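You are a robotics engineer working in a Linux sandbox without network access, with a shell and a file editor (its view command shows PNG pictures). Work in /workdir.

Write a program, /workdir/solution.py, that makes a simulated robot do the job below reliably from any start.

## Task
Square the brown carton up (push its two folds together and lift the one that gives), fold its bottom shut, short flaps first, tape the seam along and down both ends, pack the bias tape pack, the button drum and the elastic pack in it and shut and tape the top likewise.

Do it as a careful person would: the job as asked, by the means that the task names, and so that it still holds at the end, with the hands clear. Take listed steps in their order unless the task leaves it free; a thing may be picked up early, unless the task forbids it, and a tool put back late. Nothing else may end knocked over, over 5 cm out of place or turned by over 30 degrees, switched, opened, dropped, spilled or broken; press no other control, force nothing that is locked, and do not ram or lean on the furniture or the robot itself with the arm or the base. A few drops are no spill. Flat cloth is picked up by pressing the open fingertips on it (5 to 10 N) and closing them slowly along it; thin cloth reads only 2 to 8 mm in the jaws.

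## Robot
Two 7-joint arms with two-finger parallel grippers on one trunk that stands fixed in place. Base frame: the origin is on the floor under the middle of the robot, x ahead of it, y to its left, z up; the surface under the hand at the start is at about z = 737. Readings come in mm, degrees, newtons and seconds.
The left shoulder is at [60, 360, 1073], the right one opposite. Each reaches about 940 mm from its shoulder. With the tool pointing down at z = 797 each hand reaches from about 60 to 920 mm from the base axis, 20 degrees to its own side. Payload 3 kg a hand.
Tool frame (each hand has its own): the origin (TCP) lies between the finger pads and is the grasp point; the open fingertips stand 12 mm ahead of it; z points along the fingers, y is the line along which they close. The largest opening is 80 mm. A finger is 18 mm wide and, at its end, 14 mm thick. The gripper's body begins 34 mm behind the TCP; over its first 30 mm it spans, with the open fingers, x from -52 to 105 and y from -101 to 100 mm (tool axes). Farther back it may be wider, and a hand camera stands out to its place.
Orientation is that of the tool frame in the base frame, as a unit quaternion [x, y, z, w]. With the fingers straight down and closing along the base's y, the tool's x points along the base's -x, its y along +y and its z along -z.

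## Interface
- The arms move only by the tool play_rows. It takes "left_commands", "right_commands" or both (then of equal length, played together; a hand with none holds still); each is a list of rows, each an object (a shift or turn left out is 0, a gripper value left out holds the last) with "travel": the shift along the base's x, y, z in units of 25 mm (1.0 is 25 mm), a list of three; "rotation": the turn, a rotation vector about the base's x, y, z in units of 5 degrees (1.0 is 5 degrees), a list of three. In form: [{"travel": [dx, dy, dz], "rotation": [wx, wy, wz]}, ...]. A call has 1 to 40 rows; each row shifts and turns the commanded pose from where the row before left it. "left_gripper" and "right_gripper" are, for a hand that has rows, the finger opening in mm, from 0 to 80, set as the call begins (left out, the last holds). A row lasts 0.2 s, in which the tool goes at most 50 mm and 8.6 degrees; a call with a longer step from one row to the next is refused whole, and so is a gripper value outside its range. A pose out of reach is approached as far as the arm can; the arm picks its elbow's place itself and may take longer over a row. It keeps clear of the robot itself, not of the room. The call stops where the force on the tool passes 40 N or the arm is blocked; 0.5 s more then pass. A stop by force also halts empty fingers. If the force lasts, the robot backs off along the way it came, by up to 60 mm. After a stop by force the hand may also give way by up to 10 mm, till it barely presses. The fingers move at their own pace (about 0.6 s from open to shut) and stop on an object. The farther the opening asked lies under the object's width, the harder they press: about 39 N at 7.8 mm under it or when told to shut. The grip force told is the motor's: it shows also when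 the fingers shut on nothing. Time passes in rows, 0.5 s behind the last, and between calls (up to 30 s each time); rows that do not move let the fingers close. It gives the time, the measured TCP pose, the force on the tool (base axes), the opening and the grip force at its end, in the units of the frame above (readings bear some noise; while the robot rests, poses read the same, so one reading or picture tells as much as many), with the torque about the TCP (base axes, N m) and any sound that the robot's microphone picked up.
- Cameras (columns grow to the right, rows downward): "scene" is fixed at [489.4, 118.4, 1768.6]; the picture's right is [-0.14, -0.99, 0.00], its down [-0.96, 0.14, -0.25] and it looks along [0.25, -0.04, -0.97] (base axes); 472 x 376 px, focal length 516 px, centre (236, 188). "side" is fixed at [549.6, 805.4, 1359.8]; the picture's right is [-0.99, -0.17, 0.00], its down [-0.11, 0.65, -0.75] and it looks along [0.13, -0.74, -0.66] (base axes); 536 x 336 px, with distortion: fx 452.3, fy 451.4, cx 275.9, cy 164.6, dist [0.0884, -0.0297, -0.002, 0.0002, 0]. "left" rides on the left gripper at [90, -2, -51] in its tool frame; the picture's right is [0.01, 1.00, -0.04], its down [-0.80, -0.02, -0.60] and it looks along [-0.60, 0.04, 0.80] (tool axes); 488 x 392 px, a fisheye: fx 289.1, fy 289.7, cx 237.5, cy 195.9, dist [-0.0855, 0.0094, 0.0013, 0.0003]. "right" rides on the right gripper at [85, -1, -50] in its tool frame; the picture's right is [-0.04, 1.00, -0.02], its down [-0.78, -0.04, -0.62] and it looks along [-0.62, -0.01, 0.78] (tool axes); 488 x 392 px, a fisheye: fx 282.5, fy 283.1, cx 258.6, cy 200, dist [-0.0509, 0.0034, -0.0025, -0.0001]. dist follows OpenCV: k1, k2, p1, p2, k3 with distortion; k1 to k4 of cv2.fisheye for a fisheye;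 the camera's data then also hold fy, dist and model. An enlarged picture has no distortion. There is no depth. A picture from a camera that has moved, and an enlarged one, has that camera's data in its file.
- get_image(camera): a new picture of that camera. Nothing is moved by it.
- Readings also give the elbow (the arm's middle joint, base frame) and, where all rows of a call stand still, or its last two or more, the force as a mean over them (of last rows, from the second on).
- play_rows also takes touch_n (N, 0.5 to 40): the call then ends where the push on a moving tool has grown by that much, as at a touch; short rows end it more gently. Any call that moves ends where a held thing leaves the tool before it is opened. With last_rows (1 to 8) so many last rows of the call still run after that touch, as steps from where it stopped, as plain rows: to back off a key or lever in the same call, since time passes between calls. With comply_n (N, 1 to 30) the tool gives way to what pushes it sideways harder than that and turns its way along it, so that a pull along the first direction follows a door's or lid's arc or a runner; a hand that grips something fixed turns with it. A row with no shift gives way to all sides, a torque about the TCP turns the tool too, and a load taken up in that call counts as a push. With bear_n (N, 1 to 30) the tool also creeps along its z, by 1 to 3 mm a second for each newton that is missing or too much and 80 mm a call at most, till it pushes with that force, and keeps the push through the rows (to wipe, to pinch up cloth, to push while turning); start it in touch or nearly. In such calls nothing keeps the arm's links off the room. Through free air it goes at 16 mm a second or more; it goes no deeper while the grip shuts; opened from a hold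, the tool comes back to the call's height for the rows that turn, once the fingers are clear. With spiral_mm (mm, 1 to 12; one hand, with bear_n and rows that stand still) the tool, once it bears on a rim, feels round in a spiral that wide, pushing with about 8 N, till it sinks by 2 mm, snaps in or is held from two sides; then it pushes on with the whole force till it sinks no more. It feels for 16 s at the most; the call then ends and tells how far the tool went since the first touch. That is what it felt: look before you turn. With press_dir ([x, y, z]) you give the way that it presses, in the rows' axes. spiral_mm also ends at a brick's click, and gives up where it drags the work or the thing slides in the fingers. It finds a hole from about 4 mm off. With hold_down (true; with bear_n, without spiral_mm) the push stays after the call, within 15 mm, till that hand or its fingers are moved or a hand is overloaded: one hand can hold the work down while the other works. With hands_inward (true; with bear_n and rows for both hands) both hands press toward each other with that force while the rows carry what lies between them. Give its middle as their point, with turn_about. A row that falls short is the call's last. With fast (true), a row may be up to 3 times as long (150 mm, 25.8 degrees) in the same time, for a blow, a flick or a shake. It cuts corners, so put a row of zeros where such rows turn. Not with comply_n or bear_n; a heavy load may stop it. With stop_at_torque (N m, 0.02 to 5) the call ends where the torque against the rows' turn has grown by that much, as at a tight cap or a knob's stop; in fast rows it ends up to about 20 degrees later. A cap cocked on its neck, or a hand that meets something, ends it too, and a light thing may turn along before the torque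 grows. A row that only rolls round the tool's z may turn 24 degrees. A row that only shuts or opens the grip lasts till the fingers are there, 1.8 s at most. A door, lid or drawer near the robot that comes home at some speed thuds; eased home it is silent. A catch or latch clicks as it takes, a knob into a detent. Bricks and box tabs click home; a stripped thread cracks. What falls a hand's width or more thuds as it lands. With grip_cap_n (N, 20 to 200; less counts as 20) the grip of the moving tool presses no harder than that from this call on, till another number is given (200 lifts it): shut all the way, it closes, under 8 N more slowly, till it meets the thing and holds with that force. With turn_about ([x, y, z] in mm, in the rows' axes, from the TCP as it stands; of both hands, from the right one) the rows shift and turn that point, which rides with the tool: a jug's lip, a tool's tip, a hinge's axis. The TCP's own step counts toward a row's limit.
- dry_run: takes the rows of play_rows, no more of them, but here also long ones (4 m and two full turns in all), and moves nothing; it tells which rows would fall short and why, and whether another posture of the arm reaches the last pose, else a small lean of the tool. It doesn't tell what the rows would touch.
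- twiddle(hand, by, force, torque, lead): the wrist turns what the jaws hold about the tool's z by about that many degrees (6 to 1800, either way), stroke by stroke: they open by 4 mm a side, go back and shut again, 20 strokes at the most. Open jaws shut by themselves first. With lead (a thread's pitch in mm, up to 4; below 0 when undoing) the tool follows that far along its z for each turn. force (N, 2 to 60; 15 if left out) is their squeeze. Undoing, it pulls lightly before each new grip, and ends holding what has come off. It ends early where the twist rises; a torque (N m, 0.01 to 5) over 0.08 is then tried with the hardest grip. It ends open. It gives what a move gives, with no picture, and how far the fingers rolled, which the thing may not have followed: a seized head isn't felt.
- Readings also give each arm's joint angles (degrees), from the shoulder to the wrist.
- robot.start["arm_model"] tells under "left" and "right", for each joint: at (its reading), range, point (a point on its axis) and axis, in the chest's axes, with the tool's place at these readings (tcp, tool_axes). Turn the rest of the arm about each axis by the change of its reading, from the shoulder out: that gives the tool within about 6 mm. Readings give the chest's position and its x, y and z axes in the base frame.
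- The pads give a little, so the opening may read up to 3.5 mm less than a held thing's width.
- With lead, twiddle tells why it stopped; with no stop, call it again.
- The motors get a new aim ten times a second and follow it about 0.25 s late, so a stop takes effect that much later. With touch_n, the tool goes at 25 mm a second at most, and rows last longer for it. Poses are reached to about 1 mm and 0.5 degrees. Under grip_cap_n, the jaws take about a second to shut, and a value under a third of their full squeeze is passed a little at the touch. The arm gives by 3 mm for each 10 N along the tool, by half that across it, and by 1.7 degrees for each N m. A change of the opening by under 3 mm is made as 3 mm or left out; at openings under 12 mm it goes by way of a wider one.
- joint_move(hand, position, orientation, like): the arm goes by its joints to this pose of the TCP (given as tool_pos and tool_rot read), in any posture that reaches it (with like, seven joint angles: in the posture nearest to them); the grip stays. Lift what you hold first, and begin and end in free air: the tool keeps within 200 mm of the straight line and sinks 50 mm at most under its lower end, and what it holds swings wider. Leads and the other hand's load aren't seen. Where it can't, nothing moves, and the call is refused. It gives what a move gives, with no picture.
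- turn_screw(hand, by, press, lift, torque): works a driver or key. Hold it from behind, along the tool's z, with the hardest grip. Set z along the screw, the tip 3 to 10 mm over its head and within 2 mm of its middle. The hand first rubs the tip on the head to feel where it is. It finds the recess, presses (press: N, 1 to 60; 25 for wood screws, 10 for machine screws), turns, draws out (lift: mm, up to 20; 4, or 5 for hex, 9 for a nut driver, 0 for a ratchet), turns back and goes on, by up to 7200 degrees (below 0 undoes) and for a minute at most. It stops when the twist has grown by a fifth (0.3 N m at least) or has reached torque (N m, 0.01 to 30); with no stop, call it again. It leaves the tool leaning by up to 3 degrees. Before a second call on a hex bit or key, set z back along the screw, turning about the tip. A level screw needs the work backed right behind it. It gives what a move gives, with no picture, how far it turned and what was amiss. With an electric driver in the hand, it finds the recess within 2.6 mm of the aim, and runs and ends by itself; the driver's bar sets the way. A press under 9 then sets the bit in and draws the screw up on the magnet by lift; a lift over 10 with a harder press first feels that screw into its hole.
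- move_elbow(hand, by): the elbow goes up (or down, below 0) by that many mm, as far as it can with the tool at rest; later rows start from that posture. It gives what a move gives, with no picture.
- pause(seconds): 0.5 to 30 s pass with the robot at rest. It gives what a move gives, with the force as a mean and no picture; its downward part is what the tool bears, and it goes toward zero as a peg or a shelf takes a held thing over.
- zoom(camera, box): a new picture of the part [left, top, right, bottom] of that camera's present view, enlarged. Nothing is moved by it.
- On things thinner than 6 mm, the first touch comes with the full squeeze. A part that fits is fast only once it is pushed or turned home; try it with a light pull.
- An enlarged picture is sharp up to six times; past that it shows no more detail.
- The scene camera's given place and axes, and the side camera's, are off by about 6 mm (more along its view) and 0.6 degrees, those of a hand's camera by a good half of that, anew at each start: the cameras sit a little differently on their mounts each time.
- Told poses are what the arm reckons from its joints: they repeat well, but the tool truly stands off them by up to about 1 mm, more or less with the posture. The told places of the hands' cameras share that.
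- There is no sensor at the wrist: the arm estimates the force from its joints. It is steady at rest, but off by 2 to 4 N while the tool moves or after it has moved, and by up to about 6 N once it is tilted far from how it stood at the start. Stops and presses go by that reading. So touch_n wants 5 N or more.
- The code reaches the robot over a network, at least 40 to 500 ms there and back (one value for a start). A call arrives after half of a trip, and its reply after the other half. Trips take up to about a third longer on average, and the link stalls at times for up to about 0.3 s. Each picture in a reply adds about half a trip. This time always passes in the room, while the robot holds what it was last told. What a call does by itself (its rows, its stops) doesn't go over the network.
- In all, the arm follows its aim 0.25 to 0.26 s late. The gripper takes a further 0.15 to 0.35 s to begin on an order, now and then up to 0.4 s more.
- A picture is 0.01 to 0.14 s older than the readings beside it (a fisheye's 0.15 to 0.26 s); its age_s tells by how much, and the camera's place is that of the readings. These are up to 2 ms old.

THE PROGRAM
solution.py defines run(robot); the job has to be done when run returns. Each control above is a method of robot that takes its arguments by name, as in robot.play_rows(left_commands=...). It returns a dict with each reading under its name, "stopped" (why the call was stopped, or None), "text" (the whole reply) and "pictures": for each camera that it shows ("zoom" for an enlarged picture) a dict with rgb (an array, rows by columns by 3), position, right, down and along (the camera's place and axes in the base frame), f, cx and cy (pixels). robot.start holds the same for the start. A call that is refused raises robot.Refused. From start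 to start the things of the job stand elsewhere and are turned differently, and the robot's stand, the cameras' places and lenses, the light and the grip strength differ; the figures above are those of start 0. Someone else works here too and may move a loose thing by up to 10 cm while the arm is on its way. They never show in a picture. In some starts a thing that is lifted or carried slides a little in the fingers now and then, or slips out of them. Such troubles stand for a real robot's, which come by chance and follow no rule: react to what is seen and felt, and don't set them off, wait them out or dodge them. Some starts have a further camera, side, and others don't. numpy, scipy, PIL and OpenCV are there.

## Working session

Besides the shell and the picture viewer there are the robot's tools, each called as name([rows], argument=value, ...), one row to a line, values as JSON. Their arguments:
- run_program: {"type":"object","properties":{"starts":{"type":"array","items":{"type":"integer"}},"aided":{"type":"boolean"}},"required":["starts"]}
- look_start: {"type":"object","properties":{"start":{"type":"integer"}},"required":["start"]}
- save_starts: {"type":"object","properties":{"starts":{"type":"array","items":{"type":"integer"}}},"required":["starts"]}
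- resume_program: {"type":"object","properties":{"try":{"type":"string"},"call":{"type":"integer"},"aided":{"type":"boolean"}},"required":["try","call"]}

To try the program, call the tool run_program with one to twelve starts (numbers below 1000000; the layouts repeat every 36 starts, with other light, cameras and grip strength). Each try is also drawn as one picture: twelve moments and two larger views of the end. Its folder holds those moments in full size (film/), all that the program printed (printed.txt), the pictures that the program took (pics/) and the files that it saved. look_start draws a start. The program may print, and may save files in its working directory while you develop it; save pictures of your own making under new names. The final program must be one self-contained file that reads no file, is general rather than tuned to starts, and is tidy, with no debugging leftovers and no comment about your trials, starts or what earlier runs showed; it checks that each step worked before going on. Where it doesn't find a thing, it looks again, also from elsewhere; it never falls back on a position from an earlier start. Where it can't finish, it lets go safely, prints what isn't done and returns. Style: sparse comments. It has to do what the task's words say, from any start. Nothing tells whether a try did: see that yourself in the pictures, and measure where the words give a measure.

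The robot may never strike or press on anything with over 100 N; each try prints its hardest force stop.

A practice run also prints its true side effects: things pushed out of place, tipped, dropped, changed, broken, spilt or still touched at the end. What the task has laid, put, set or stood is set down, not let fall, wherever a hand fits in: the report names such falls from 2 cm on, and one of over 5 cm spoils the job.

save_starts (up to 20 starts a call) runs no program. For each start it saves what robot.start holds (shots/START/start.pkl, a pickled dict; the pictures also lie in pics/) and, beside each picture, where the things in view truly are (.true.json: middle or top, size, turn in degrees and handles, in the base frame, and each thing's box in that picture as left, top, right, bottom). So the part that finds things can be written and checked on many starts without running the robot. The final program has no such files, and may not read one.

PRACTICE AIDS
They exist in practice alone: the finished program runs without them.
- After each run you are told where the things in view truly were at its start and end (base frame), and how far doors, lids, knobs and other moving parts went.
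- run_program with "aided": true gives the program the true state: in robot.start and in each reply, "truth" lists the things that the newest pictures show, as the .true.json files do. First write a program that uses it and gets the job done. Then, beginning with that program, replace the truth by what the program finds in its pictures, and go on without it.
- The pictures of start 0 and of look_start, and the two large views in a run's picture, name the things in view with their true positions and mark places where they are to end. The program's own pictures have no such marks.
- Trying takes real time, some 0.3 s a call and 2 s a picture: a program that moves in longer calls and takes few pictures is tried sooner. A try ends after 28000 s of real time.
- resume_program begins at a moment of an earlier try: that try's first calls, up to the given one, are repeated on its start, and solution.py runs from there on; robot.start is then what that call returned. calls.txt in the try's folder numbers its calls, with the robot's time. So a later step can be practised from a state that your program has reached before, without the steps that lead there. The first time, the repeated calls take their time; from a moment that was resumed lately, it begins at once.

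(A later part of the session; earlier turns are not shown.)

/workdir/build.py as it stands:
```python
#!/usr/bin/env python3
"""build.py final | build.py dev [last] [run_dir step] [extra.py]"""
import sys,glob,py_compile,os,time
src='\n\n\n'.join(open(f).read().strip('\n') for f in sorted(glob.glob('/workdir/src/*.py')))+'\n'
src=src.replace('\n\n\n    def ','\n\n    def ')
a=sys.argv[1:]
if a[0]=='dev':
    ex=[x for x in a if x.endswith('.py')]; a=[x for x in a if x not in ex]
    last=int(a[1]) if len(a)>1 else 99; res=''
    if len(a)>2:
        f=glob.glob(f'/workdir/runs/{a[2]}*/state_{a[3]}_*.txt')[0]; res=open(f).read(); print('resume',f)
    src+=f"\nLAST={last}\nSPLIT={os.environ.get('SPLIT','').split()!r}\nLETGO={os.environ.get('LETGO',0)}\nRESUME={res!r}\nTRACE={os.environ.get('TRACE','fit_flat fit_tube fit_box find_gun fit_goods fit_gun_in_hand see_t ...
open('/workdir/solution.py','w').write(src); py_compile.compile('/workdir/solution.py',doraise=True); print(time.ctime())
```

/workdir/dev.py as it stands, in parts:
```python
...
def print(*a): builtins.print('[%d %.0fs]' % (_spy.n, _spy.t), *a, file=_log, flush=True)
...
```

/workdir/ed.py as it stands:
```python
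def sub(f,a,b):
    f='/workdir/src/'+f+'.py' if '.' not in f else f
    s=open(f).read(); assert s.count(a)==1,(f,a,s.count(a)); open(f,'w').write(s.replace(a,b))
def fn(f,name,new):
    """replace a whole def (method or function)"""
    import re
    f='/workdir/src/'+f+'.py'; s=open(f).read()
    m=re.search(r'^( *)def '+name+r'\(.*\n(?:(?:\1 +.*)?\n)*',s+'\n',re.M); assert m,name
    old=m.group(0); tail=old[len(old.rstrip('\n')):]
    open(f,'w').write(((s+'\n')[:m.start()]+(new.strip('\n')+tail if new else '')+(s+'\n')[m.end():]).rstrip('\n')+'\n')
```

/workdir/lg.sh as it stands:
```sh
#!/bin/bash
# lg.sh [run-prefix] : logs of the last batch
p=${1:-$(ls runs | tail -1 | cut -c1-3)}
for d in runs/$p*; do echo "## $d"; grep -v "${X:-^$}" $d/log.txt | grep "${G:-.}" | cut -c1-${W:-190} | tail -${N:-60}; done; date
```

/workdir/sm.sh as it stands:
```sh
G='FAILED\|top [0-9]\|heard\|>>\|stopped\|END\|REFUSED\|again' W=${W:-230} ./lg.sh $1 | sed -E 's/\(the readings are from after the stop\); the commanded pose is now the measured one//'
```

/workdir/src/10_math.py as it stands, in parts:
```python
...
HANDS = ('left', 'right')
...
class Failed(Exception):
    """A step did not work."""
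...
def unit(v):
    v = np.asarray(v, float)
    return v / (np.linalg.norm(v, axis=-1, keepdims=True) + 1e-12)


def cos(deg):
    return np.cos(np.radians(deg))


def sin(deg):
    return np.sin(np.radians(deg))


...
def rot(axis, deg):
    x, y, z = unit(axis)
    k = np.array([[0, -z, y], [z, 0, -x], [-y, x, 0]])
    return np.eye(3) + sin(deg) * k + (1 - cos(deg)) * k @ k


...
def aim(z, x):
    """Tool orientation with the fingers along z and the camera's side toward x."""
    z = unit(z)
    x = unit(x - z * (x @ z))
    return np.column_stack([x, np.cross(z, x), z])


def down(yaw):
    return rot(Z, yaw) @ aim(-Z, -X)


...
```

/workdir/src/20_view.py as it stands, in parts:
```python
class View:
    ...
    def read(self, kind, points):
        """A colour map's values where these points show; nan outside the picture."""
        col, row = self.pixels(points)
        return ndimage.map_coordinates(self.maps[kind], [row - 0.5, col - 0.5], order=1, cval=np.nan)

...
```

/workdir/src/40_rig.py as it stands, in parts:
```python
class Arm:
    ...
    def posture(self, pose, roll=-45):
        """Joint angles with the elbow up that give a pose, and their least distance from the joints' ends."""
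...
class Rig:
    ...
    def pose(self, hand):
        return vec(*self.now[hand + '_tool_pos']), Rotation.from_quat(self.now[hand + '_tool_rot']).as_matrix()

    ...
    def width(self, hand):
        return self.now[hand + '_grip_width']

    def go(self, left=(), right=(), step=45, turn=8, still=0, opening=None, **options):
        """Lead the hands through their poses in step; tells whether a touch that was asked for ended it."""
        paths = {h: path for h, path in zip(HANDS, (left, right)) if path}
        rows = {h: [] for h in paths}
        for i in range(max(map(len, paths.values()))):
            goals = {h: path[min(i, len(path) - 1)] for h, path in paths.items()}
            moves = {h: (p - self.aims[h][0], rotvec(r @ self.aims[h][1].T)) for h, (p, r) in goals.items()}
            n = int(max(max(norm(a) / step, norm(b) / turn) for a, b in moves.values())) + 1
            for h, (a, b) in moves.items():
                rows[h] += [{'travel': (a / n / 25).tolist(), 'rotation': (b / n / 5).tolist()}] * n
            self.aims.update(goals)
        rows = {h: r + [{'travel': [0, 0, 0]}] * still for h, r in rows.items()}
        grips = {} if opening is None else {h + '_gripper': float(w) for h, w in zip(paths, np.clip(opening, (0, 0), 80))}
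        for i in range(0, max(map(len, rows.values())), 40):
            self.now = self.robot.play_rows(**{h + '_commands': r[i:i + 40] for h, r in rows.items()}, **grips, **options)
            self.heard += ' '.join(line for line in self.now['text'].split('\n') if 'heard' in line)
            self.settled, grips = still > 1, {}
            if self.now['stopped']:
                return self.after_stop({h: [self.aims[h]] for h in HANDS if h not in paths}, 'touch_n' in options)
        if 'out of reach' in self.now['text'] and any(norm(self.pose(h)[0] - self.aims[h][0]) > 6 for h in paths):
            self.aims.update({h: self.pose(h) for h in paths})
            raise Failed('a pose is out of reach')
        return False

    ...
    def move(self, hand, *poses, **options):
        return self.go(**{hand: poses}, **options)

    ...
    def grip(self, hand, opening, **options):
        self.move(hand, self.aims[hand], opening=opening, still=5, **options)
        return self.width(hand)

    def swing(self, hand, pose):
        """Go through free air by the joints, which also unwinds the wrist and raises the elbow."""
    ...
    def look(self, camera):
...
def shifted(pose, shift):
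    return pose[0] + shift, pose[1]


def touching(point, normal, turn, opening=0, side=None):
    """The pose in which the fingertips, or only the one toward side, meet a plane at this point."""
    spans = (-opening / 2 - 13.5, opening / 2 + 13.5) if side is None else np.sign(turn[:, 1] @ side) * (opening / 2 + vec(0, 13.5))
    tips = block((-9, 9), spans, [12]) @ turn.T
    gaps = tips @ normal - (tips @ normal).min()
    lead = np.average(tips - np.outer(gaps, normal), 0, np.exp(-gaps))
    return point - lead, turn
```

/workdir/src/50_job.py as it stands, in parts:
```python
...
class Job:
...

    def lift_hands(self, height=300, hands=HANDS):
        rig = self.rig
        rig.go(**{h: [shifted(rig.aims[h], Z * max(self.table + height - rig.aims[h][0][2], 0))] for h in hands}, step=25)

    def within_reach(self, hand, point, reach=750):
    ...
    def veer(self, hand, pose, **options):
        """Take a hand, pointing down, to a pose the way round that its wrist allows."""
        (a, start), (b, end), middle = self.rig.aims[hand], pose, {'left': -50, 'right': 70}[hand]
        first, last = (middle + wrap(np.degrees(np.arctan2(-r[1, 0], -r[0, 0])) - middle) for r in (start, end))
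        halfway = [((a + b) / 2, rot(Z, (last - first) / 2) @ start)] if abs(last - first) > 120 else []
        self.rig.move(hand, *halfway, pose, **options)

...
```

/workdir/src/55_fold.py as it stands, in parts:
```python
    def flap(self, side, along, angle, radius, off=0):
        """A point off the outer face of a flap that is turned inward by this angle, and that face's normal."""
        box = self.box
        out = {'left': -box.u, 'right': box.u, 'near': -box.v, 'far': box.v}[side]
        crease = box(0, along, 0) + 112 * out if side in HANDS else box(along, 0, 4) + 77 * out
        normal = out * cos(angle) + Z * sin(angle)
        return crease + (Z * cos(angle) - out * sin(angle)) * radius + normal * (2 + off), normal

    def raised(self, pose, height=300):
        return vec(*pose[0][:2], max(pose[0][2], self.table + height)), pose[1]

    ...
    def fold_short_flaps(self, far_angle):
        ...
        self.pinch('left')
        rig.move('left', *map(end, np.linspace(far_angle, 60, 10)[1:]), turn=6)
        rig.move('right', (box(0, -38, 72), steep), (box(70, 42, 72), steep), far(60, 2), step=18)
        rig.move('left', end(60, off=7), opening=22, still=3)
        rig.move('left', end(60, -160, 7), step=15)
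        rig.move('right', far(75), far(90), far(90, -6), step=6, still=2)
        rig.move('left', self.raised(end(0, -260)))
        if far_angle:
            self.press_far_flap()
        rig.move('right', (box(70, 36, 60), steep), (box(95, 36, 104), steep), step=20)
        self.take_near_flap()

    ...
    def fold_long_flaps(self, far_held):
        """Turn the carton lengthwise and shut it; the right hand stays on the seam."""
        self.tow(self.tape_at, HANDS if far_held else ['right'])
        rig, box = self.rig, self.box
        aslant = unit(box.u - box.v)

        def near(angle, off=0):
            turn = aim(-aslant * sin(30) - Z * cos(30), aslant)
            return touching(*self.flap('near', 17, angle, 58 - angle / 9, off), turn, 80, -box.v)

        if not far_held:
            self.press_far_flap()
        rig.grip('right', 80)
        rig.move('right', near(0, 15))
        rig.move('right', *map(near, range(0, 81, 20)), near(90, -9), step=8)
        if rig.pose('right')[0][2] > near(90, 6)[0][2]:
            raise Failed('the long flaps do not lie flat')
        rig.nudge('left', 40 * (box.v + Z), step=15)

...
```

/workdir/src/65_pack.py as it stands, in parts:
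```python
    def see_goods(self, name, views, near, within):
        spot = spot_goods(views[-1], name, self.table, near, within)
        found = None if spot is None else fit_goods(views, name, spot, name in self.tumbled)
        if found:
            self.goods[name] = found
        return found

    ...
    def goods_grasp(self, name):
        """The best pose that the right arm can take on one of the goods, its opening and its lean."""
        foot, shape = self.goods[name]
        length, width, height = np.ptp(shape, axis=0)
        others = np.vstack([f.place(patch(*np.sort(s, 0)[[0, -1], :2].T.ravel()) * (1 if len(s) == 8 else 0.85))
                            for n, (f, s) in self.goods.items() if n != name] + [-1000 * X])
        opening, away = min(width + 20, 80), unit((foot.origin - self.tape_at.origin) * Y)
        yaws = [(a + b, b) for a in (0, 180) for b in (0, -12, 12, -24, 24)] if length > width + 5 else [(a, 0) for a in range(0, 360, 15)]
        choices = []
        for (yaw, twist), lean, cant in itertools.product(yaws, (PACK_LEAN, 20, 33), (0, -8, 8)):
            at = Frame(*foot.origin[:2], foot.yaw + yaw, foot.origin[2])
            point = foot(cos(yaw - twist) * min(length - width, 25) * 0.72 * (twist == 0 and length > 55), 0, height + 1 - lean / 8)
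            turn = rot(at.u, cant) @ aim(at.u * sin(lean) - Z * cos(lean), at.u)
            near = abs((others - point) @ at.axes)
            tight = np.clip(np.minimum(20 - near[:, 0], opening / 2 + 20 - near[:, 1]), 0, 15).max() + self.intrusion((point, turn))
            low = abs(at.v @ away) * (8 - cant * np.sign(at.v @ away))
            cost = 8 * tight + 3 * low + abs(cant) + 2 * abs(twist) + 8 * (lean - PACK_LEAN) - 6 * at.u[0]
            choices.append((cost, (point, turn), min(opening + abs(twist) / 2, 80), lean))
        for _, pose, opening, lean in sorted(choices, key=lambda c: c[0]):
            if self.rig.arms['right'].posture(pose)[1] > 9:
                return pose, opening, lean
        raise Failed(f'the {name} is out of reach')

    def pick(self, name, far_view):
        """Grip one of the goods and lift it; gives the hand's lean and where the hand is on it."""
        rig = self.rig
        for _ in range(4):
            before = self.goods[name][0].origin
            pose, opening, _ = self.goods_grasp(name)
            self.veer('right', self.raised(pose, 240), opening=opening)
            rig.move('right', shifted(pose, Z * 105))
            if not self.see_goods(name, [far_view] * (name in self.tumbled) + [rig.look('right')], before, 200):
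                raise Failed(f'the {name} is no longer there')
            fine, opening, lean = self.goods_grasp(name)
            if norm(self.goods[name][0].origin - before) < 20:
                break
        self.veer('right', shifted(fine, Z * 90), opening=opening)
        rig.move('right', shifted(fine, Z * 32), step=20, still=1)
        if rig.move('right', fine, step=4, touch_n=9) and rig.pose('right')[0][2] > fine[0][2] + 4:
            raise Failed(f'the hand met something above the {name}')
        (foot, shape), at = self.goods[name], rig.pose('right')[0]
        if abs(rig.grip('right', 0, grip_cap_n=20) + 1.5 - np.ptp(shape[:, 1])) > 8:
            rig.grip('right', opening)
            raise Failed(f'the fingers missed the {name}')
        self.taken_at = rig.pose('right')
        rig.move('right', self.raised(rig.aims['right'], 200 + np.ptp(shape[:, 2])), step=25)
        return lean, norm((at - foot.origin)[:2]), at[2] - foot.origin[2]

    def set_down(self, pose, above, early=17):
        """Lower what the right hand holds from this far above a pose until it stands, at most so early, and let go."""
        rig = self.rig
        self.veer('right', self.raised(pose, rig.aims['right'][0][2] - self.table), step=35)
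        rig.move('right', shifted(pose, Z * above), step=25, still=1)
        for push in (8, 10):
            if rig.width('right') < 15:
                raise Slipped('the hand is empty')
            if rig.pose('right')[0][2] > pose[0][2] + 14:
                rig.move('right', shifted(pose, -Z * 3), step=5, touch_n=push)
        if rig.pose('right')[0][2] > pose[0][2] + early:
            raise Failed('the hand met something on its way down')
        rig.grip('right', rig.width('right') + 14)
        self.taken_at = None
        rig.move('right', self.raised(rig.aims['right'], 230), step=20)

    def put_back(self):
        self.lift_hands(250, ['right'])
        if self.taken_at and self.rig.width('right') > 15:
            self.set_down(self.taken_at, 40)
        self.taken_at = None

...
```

View /workdir/m.png

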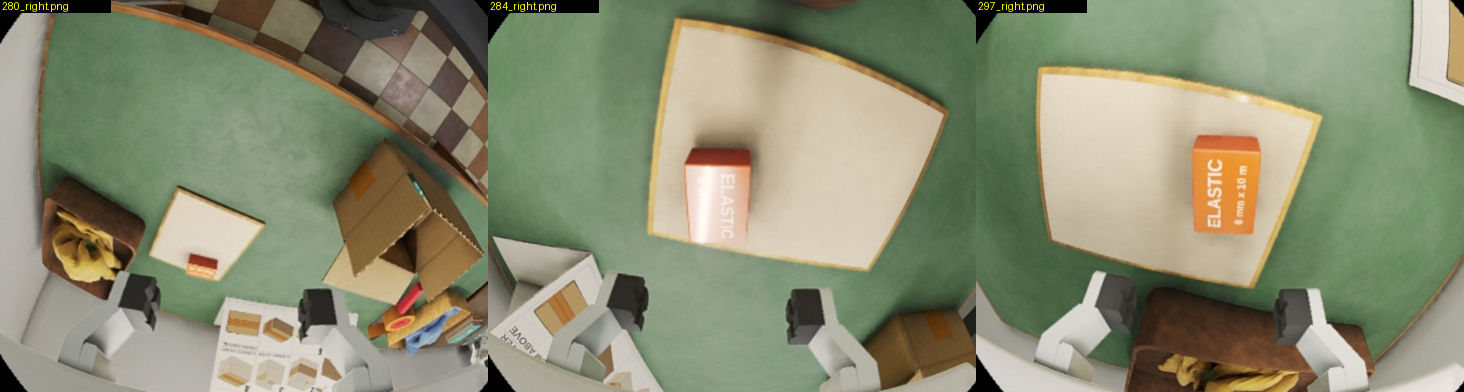

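```bash
cd /workdir && cat > /tmp/e.py <<'EOF'
from ed import *
sub('40_rig', '''    def go(self, left=()''', '''    def reachable(self, hand, pose):
        """A pose in free air, drawn toward the shoulder as far as it would stretch the arm."""
        arm = self.arms[hand]
        inward = unit((arm.shoulder - pose[0]) * (1, 1, 0))
        return next((p for p in (shifted(pose, inward * d) for d in range(0, 300, 10)) if arm.posture(p)[0][3] > 38), pose)

    def go(self, left=()''')
fn('50_job', 'lift_hands', '''    def lift_hands(self, height=300, hands=HANDS):
        rig = self.rig
        rig.go(**{h: [rig.reachable(h, self.raised(rig.aims[h], height))] for h in hands}, step=25)
''')
sub('50_job', '''        halfway = [((a + b) / 2, rot(Z, (last - first) / 2) @ start)] if abs(last - first) > 120 else []
        self.rig.move(hand, *halfway, pose, **options)''', '''        halfway = [((a + b) / 2, rot(Z, (last - first) / 2) @ start)] if abs(last - first) > 120 else []
        self.rig.move(hand, *(self.rig.reachable(hand, p) for p in (*halfway, pose)), **options)''')
fn('55_fold', 'press_far_flap', '''    def on_far_flap(self, along, radius, off):
        box = self.box
        return touching(*self.flap('far', along, 90, radius, off), aim(box.u * 0.14 - box.v * sin(35) - Z * cos(35), -box.u))

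    def press_far_flap(self, along):
        rig, on = self.rig, self.on_far_flap
        rig.swing('left', self.raised(on(along - 78, 0, 0)))
        rig.move('left', on(along - 18, 20, 95), on(along, 28, 78), opening=0)
        rig.move('left', on(along, 45, -6), step=4)
''')
sub('55_fold', '''            self.press_far_flap()
        rig.move('right', (box(70, 36''', '''            self.press_far_flap(-92)
        rig.move('right', (box(70, 36''')
sub('55_fold', '''        if not far_held:
            self.press_far_flap()
''', '''        if far_held:
            rig.move('left', self.on_far_flap(-92, 45, 3), self.on_far_flap(-40, 45, 3), self.on_far_flap(-42, 45, -7), step=6)
        else:
            self.press_far_flap(-42)
''')
sub('65_pack', '''            if self.rig.arms['right'].posture(pose)[1] > 9:''', '''            if all(self.rig.arms['right'].posture(shifted(pose, Z * up))[1] > 9 for up in (0, 60)):''')
sub('65_pack', '''            rig.move('right', shifted(pose, Z * 105))
            if not self.see_goods(name, [far_view] * (name in self.tumbled) + [rig.look('right')], before, 200):
                raise Failed(f'the {name} is no longer there')
''', '''            for aside, up in ((0, 105), (90, 150), (-90, 150)):
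                self.veer('right', shifted(pose, pose[1][:, 1] * aside + Z * up))
                if self.see_goods(name, [far_view] * (name in self.tumbled) + [rig.look('right')], before, 200):
                    break
            else:
                raise Failed(f'the {name} is no longer there')
''')
sub('65_pack', '''        rig.move('right', self.raised(rig.aims['right'], 200 + np.ptp(shape[:, 2])), step=25)
''', '''        self.lift_hands(200 + np.ptp(shape[:, 2]), ['right'])
''')
sub('65_pack', '''        rig.move('right', self.raised(rig.aims['right'], 230), step=20)
''', '''        self.lift_hands(230, ['right'])
''')
s=open('src/65_pack.py').read().rstrip('\n')+'''

    def let_go(self):
        """Lay down what the hands hold and take them clear."""
        rig = self.rig
        chores = [lambda: self.lift_hands(420, ['left']), self.return_gun] if self.hold else []
        chores += [self.put_back] if self.taken_at else []
        for chore in (*chores, *(lambda h=h: rig.grip(h, max(rig.width(h), 40)) for h in HANDS), lambda: self.lift_hands(340)):
            try:
                chore()
            except (Failed, rig.robot.Refused) as trouble:
                print('While letting go:', trouble)
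'''
open('src/65_pack.py','w').write(s)
EOF
PYTHONPATH=$PYTHONPATH:. python3 /tmp/e.py && ./build.py dev
```

```text
Mon Jan  4 15:18:45 2027
```

run_program(starts=[41,50,43], aided=true)

```text
start 41: the program ran to its end; ended at 737 s after 332 calls; force stops 0; side effects: none; picture: runs/079_start41/film.png
truly, at the start (base frame, mm): brown carton middle [665.0, 221.0, 743.0], turned -74.0 degrees; bias tape pack middle [756.0, -217.0, 767.0], turned -15.0 degrees; brown carton inside top [622.0, 208.0, 819.0], turned -74.0 degrees; button drum middle [733.0, -135.0, 766.0], turned -81.0 degrees; elastic pack middle [833.0, -148.0, 766.0], turned 102.0 degrees; brown carton left bottom flap middle [574.0, 231.0, 749.0], turned to 0.0 degrees (shut 90.0, open 0.0); brown carton front bottom flap middle [580.0, 196.0, 743.0], turned to 0.0 degrees (shut 90.0, open 0.0); brown carton left wall middle [655.0, 254.0, 749.0], turned to 2.0 degrees (shut 90.0, open 0.0); order board middle [777.0, -177.0, 746.0], turned -89.0 degrees; brown carton right bottom flap middle [634.0, 19.0, 745.0], turned to -0.0 degrees (shut 90.0, open 0.0); brown carton back bottom flap middle [621.0, 52.0, 752.0], turned to 0.0 degrees (shut 90.0, open 0.0); brown carton left top flap middle [737.0, 278.0, 749.0], turned to 0.0 degrees (shut 90.0, open 0.0)
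truly, at the end (base frame, mm): brown carton middle [461.0, 0.0, 793.0], turned -168.0 degrees; bias tape pack middle [444.0, 54.0, 760.0], turned 103.0 degrees; brown carton inside top [445.0, 75.0, 749.0], turned -168.0 degrees; button drum middle [433.0, 118.0, 759.0], turned 111.0 degrees; elastic pack middle [450.0, 57.0, 791.0], turned -77.0 degrees; brown carton front top flap middle [453.0, 38.0, 844.0], turned to 90.2 degrees (shut 90.0, open 0.0); red tape gun middle [767.0, 496.0, 770.0], turned 25.0 degrees; brown carton left top flap middle [514.0, 89.0, 840.0], turned to 89.9 degrees (shut 90.0, open 0.0); brown carton right top flap middle [369.0, 61.0, 840.0], turned to 89.9 degrees (shut 90.0, open 0.0); brown carton back top flap middle [431.0, 112.0, 844.0], turned to 90.2 degrees (shut 90.0, open 0.0); brown carton left wall middle [551.0, 98.0, 793.0], turned to 87.4 degrees (shut 90.0, open 0.0); brown carton front bottom flap middle [453.0, 38.0, 743.0], turned to 90.0 degrees (shut 90.0, open 0.0); blue shorts middle [787.0, 710.0, 794.0], its own corners (two of the hem, then the upper outer ends) [[828.0, 757.0, 763.0], [718.0, 741.0, 764.0], [701.0, 764.0, 788.0], [832.0, 800.0, 767.0]], the middle of its top edge [701.0, 721.0, 807.0], 20% lying open; brown carton right wall middle [332.0, 51.0, 793.0], turned to 87.4 degrees (shut 90.0, open 0.0); brown carton left bottom flap middle [514.0, 89.0, 746.0], turned to 89.7 degrees (shut 90.0, open 0.0); wicker basket middle [777.0, 708.0, 781.0], turned -2.0 degrees
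truly, parts that move: brown carton left bottom flap turns from 90 (shut) to 0 (open) degrees: 0 at the start, 0 to 99.6 on the way, 89.7 at the end; brown carton front bottom flap turns from 90 (shut) to 0 (open) degrees: 0 at the start, -0.6 to 90.3 on the way, 90 at the end; brown carton left wall turns from 90 (shut) to 0 (open) degrees: 2 at the start, 2 to 91.6 on the way, 87.4 at the end; brown carton right bottom flap turns from 90 (shut) to 0 (open) degrees: -0 at the start, -0.1 to 90.3 on the way, 89.7 at the end; brown carton back bottom flap turns from 90 (shut) to 0 (open) degrees: 0 at the start, 0 to 90.3 on the way, 90 at the end; brown carton left top flap turns from 90 (shut) to 0 (open) degrees: 0 at the start, 0 to 90.3 on the way, 89.9 at the end; brown carton back wall turns from 90 (shut) to 0 (open) degrees: 178 at the start, 88.4 to 178 on the way, 92.6 at the end; brown carton front top flap turns from 90 (shut) to 0 (open) degrees: 0 at the start, -3.2 to 90.3 on the way, 90.2 at the end

start 50: the program ran to its end; ended at 745 s after 332 calls; force stops 0; side effects: none; picture: runs/079_start50/film.png
truly, at the start (base frame, mm): brown carton middle [557.0, 169.0, 744.0], turned -135.0 degrees; bias tape pack middle [639.0, -140.0, 767.0], turned -154.0 degrees; brown carton inside top [526.0, 200.0, 820.0], turned -135.0 degrees; button drum middle [680.0, -214.0, 767.0], turned -156.0 degrees; elastic pack middle [572.0, -218.0, 766.0], turned -69.0 degrees; brown carton left wall middle [582.0, 194.0, 750.0], turned to 2.0 degrees (shut 90.0, open 0.0); brown carton left bottom flap middle [522.0, 254.0, 750.0], turned to 0.0 degrees (shut 90.0, open 0.0); brown carton left top flap middle [642.0, 133.0, 750.0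], turned to 0.0 degrees (shut 90.0, open 0.0); brown carton front bottom flap middle [494.0, 232.0, 744.0], turned to 0.0 degrees (shut 90.0, open 0.0); brown carton front top flap middle [620.0, 106.0, 744.0], turned to 0.0 degrees (shut 90.0, open 0.0); red tape gun middle [619.0, 475.0, 771.0], turned 0.0 degrees; order board middle [636.0, -179.0, 747.0], turned 83.0 degrees; carton leaflet middle [914.0, 172.0, 874.0], turned -97.0 degrees; brown carton back wall middle [451.0, 63.0, 753.0], turned to 178.0 degrees (shut 90.0, open 0.0); brown carton back top flap middle [514.0, 0.0, 753.0], turned to 0.0 degrees (shut 90.0, open 0.0); brown carton back bottom flap middle [388.0, 126.0, 753.0], turned to 0.0 degrees (shut 90.0, open 0.0)
truly, at the end (base frame, mm): brown carton middle [407.0, -16.0, 794.0], turned -166.0 degrees; bias tape pack middle [388.0, 35.0, 760.0], turned -76.0 degrees; brown carton inside top [389.0, 58.0, 750.0], turned -166.0 degrees; button drum middle [375.0, 100.0, 761.0], turned 39.0 degrees; elastic pack middle [389.0, 35.0, 790.0], turned 104.0 degrees; brown carton front top flap middle [398.0, 21.0, 845.0], turned to 90.2 degrees (shut 90.0, open 0.0); red tape gun middle [618.0, 476.0, 771.0], turned 0.0 degrees; brown carton left top flap middle [457.0, 73.0, 841.0], turned to 89.9 degrees (shut 90.0, open 0.0); brown carton right top flap middle [313.0, 41.0, 841.0], turned to 89.9 degrees (shut 90.0, open 0.0); brown carton back top flap middle [373.0, 94.0, 845.0], turned to 90.2 degrees (shut 90.0, open 0.0); brown carton left wall middle [494.0, 84.0, 794.0], turned to 87.4 degrees (shut 90.0, open 0.0); brown carton front bottom flap middle [398.0, 21.0, 744.0], turned to 90.0 degrees (shut 90.0, open 0.0); order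 board middle [636.0, -179.0, 747.0], turned 83.0 degrees; brown carton right wall middle [277.0, 31.0, 794.0], turned to 87.4 degrees (shut 90.0, open 0.0); blue shorts middle [589.0, 712.0, 793.0], its own corners (two of the hem, then the upper outer ends) [[623.0, 765.0, 762.0], [516.0, 732.0, 762.0], [496.0, 752.0, 786.0], [620.0, 808.0, 765.0]], the middle of its top edge [503.0, 710.0, 806.0], 19% lying open; brown carton left bottom flap middle [457.0, 73.0, 747.0], turned to 89.7 degrees (shut 90.0, open 0.0)
truly, parts that move: brown carton left wall turns from 90 (shut) to 0 (open) degrees: 2 at the start, 2 to 91.7 on the way, 87.4 at the end; brown carton left bottom flap turns from 90 (shut) to 0 (open) degrees: 0 at the start, 0 to 100 on the way, 89.7 at the end; brown carton left top flap turns from 90 (shut) to 0 (open) degrees: 0 at the start, 0 to 90.5 on the way, 89.9 at the end; brown carton front bottom flap turns from 90 (shut) to 0 (open) degrees: 0 at the start, -0.2 to 90.3 on the way, 90 at the end; brown carton front top flap turns from 90 (shut) to 0 (open) degrees: 0 at the start, -2.5 to 90.3 on the way, 90.2 at the end; brown carton back wall turns from 90 (shut) to 0 (open) degrees: 178 at the start, 88.3 to 178 on the way, 92.6 at the end; brown carton back top flap turns from 90 (shut) to 0 (open) degrees: 0 at the start, -93.5 to 90.3 on the way, 90.2 at the end; brown carton back bottom flap turns from 90 (shut) to 0 (open) degrees: 0 at the start, 0 to 90.3 on the way, 90 at the end

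start 43: the program ran to its end; ended at 735 s after 327 calls; force stops 0; side effects: none; picture: runs/079_start43/film.png
truly, at the start (base frame, mm): brown carton middle [715.0, 242.0, 738.0], turned -105.0 degrees; bias tape pack middle [730.0, -165.0, 763.0], turned 12.0 degrees; brown carton inside top [672.0, 253.0, 815.0], turned -105.0 degrees; button drum middle [716.0, -83.0, 763.0], turned -112.0 degrees; elastic pack middle [792.0, -106.0, 762.0], turned 138.0 degrees; brown carton left bottom flap middle [642.0, 297.0, 745.0], turned to 0.0 degrees (shut 90.0, open 0.0); brown carton front bottom flap middle [629.0, 264.0, 738.0], turned to 0.0 degrees (shut 90.0, open 0.0); brown carton back bottom flap middle [591.0, 120.0, 747.0], turned to 0.0 degrees (shut 90.0, open 0.0); order board middle [747.0, -138.0, 742.0], turned -112.0 degrees; brown carton left wall middle [724.0, 276.0, 745.0], turned to 2.0 degrees (shut 90.0, open 0.0); brown carton right bottom flap middle [586.0, 85.0, 741.0], turned to -0.0 degrees (shut 90.0, open 0.0); brown carton back wall middle [677.0, 97.0, 747.0], turned to 178.0 degrees (shut 90.0, open 0.0); small yellow t-shirt middle [775.0, -384.0, 789.0], its own corners (two of the hem, then the upper outer ends) [[777.0, -463.0, 759.0], [770.0, -391.0, 759.0], [874.0, -338.0, 759.0], [696.0, -437.0, 759.0]], the middle of its top edge [800.0, -301.0, 763.0], 21% lying open; brown carton right wall middle [668.0, 63.0, 741.0], turned to 2.0 degrees (shut 90.0, open 0.0); brown carton left top flap middle [806.0, 254.0, 745.0], turned to 0.0 degrees (shut 90.0, open 0.0)
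truly, at the end (base frame, mm): brown carton middle [469.0, 4.0, 789.0], turned -169.0 degrees; bias tape pack middle [452.0, 58.0, 755.0], turned 101.0 degrees; brown carton inside top [454.0, 80.0, 744.0], turned -169.0 degrees; button drum middle [441.0, 120.0, 755.0], turned -10.0 degrees; elastic pack middle [453.0, 59.0, 784.0], turned -78.0 degrees; brown carton front top flap middle [461.0, 42.0, 839.0], turned to 90.2 degrees (shut 90.0, open 0.0); red tape gun middle [792.0, 535.0, 765.0], turned 6.0 degrees; brown carton left top flap middle [523.0, 92.0, 836.0], turned to 89.9 degrees (shut 90.0, open 0.0); brown carton right top flap middle [378.0, 66.0, 836.0], turned to 89.9 degrees (shut 90.0, open 0.0); brown carton back top flap middle [439.0, 116.0, 839.0], turned to 90.2 degrees (shut 90.0, open 0.0); brown carton left wall middle [560.0, 102.0, 789.0], turned to 87.5 degrees (shut 90.0, open 0.0); brown carton front bottom flap middle [461.0, 42.0, 738.0], turned to 90.0 degrees (shut 90.0, open 0.0); brown carton right wall middle [341.0, 57.0, 789.0], turned to 87.5 degrees (shut 90.0, open 0.0); blue shorts middle [822.0, 764.0, 790.0], its own corners (two of the hem, then the upper outer ends) [[867.0, 808.0, 759.0], [756.0, 801.0, 759.0], [741.0, 825.0, 783.0], [875.0, 850.0, 762.0]], the middle of its top edge [738.0, 782.0, 803.0], 19% lying open; brown carton left bottom flap middle [523.0, 92.0, 742.0], turned to 89.7 degrees (shut 90.0, open 0.0); order board middle [747.0, -138.0, 742.0], turned -112.0 degrees
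truly, parts that move: brown carton left bottom flap turns from 90 (shut) to 0 (open) degrees: 0 at the start, 0 to 99.5 on the way, 89.7 at the end; brown carton front bottom flap turns from 90 (shut) to 0 (open) degrees: 0 at the start, -0.3 to 90.3 on the way, 90 at the end; brown carton back bottom flap turns from 90 (shut) to 0 (open) degrees: 0 at the start, 0 to 90.3 on the way, 90 at the end; brown carton left wall turns from 90 (shut) to 0 (open) degrees: 2 at the start, 2 to 91.4 on the way, 87.5 at the end; brown carton right bottom flap turns from 90 (shut) to 0 (open) degrees: -0 at the start, -0 to 90.1 on the way, 89.7 at the end; brown carton back wall turns from 90 (shut) to 0 (open) degrees: 178 at the start, 88.6 to 178 on the way, 92.5 at the end; brown carton right wall turns from 90 (shut) to 0 (open) degrees: 2 at the start, 2 to 91.4 on the way, 87.5 at the end; brown carton left top flap turns from 90 (shut) to 0 (open) degrees: 0 at the start, 0 to 90.4 on the way, 89.9 at the end
```

View /workdir/runs/079_start50/film.png

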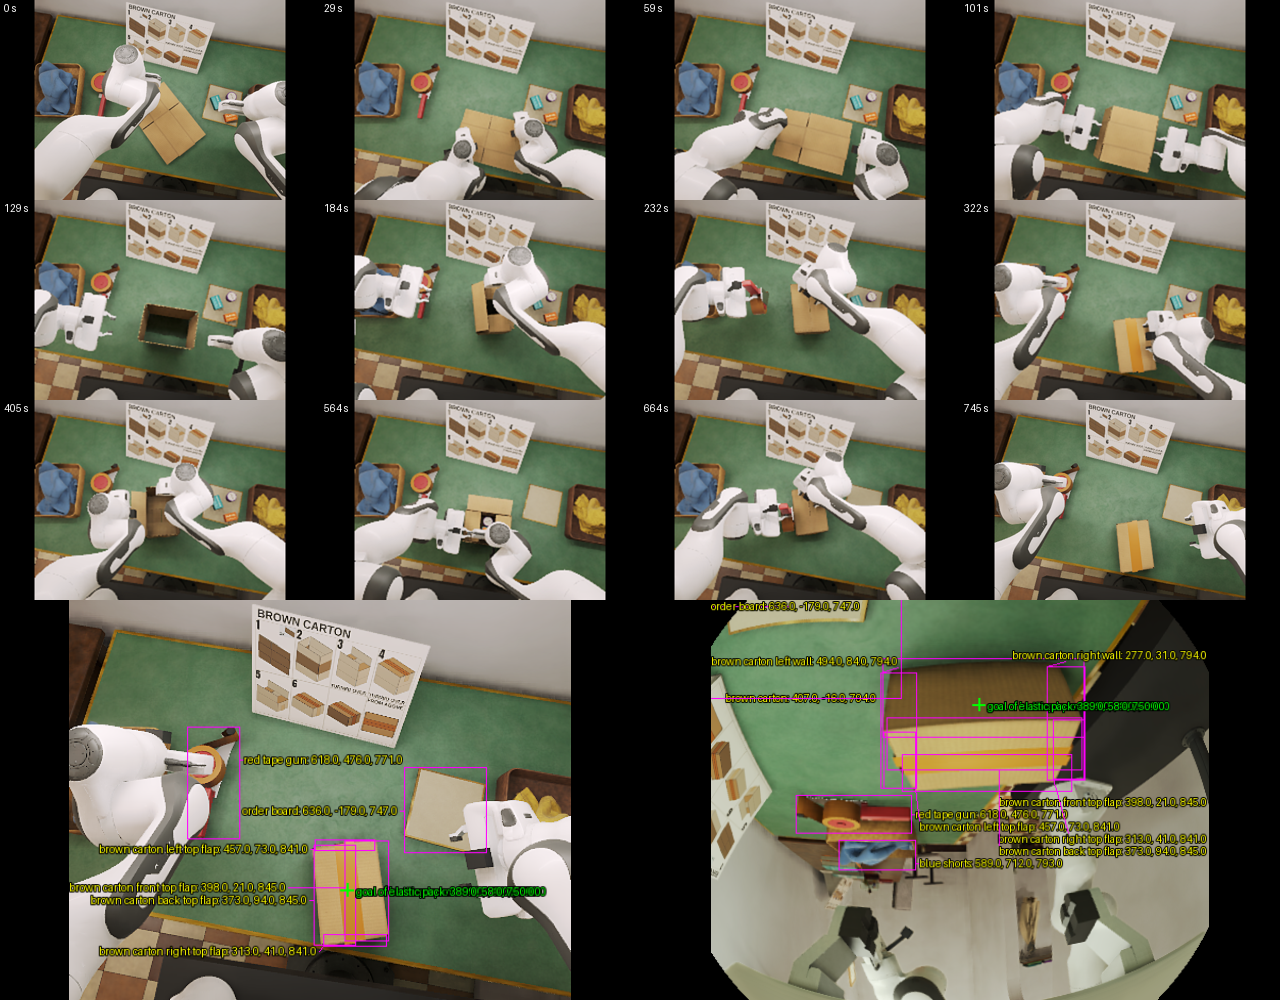

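```bash
cd /workdir && ./sm.sh; ./build.py final; cp solution.py final_v1.py; cp -r src src_v1; wc solution.py; ls runs/079_start50 runs/079_start50/film
```

```text
## runs/079_start41
[332 737s] END real 1308 s
## runs/079_start43
[327 735s] END real 1330 s
## runs/079_start50
[332 745s] END real 1338 s
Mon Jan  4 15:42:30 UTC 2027
Mon Jan  4 15:42:30 2027
 1304  7816 64910 solution.py
runs/079_start50:
calls.txt
film
film.png
log.txt
moves.txt
pics
printed.txt
solution.py
state_10_207.txt
state_11_228.txt
state_12_249.txt
state_13_275.txt
state_14_281.txt
state_15_332.txt
state_1_14.txt
state_2_28.txt
state_3_49.txt
state_4_62.txt
state_5_85.txt
state_6_93.txt
state_7_146.txt
state_8_172.txt
state_9_186.txt

runs/079_start50/film:
00_0s.png
01_29s.png
02_59s.png
03_101s.png
04_129s.png
05_184s.png
06_232s.png
07_322s.png
08_405s.png
09_564s.png
10_664s.png
11_745s.png
```

```bash
cd /workdir && cat > exp/ends.py <<'EOF'

def extra(job):
    from PIL import Image
    rig, box = job.rig, job.box
    out = []
    rig.swing('left', (box(190, 0, 160), down(box.yaw - 180)))
    rig.move('left', (box(190, 0, 50), down(box.yaw - 180)))
    out.append(rig.look('left').pic['rgb'])
    rig.move('left', (box(190, 250, 200), down(box.yaw - 140)))
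    rig.swing('right', (box(-165, 0, 160), down(box.yaw)))
    rig.move('right', (box(-165, 0, 50), down(box.yaw)))
    out.append(rig.look('right').pic['rgb'])
    Image.fromarray(np.hstack([np.asarray(o)[70:330, 130:380] for o in out])).save('ends.png')
EOF
./build.py dev 99 exp/ends.py
```

```text
Mon Jan  4 15:49:29 2027
```

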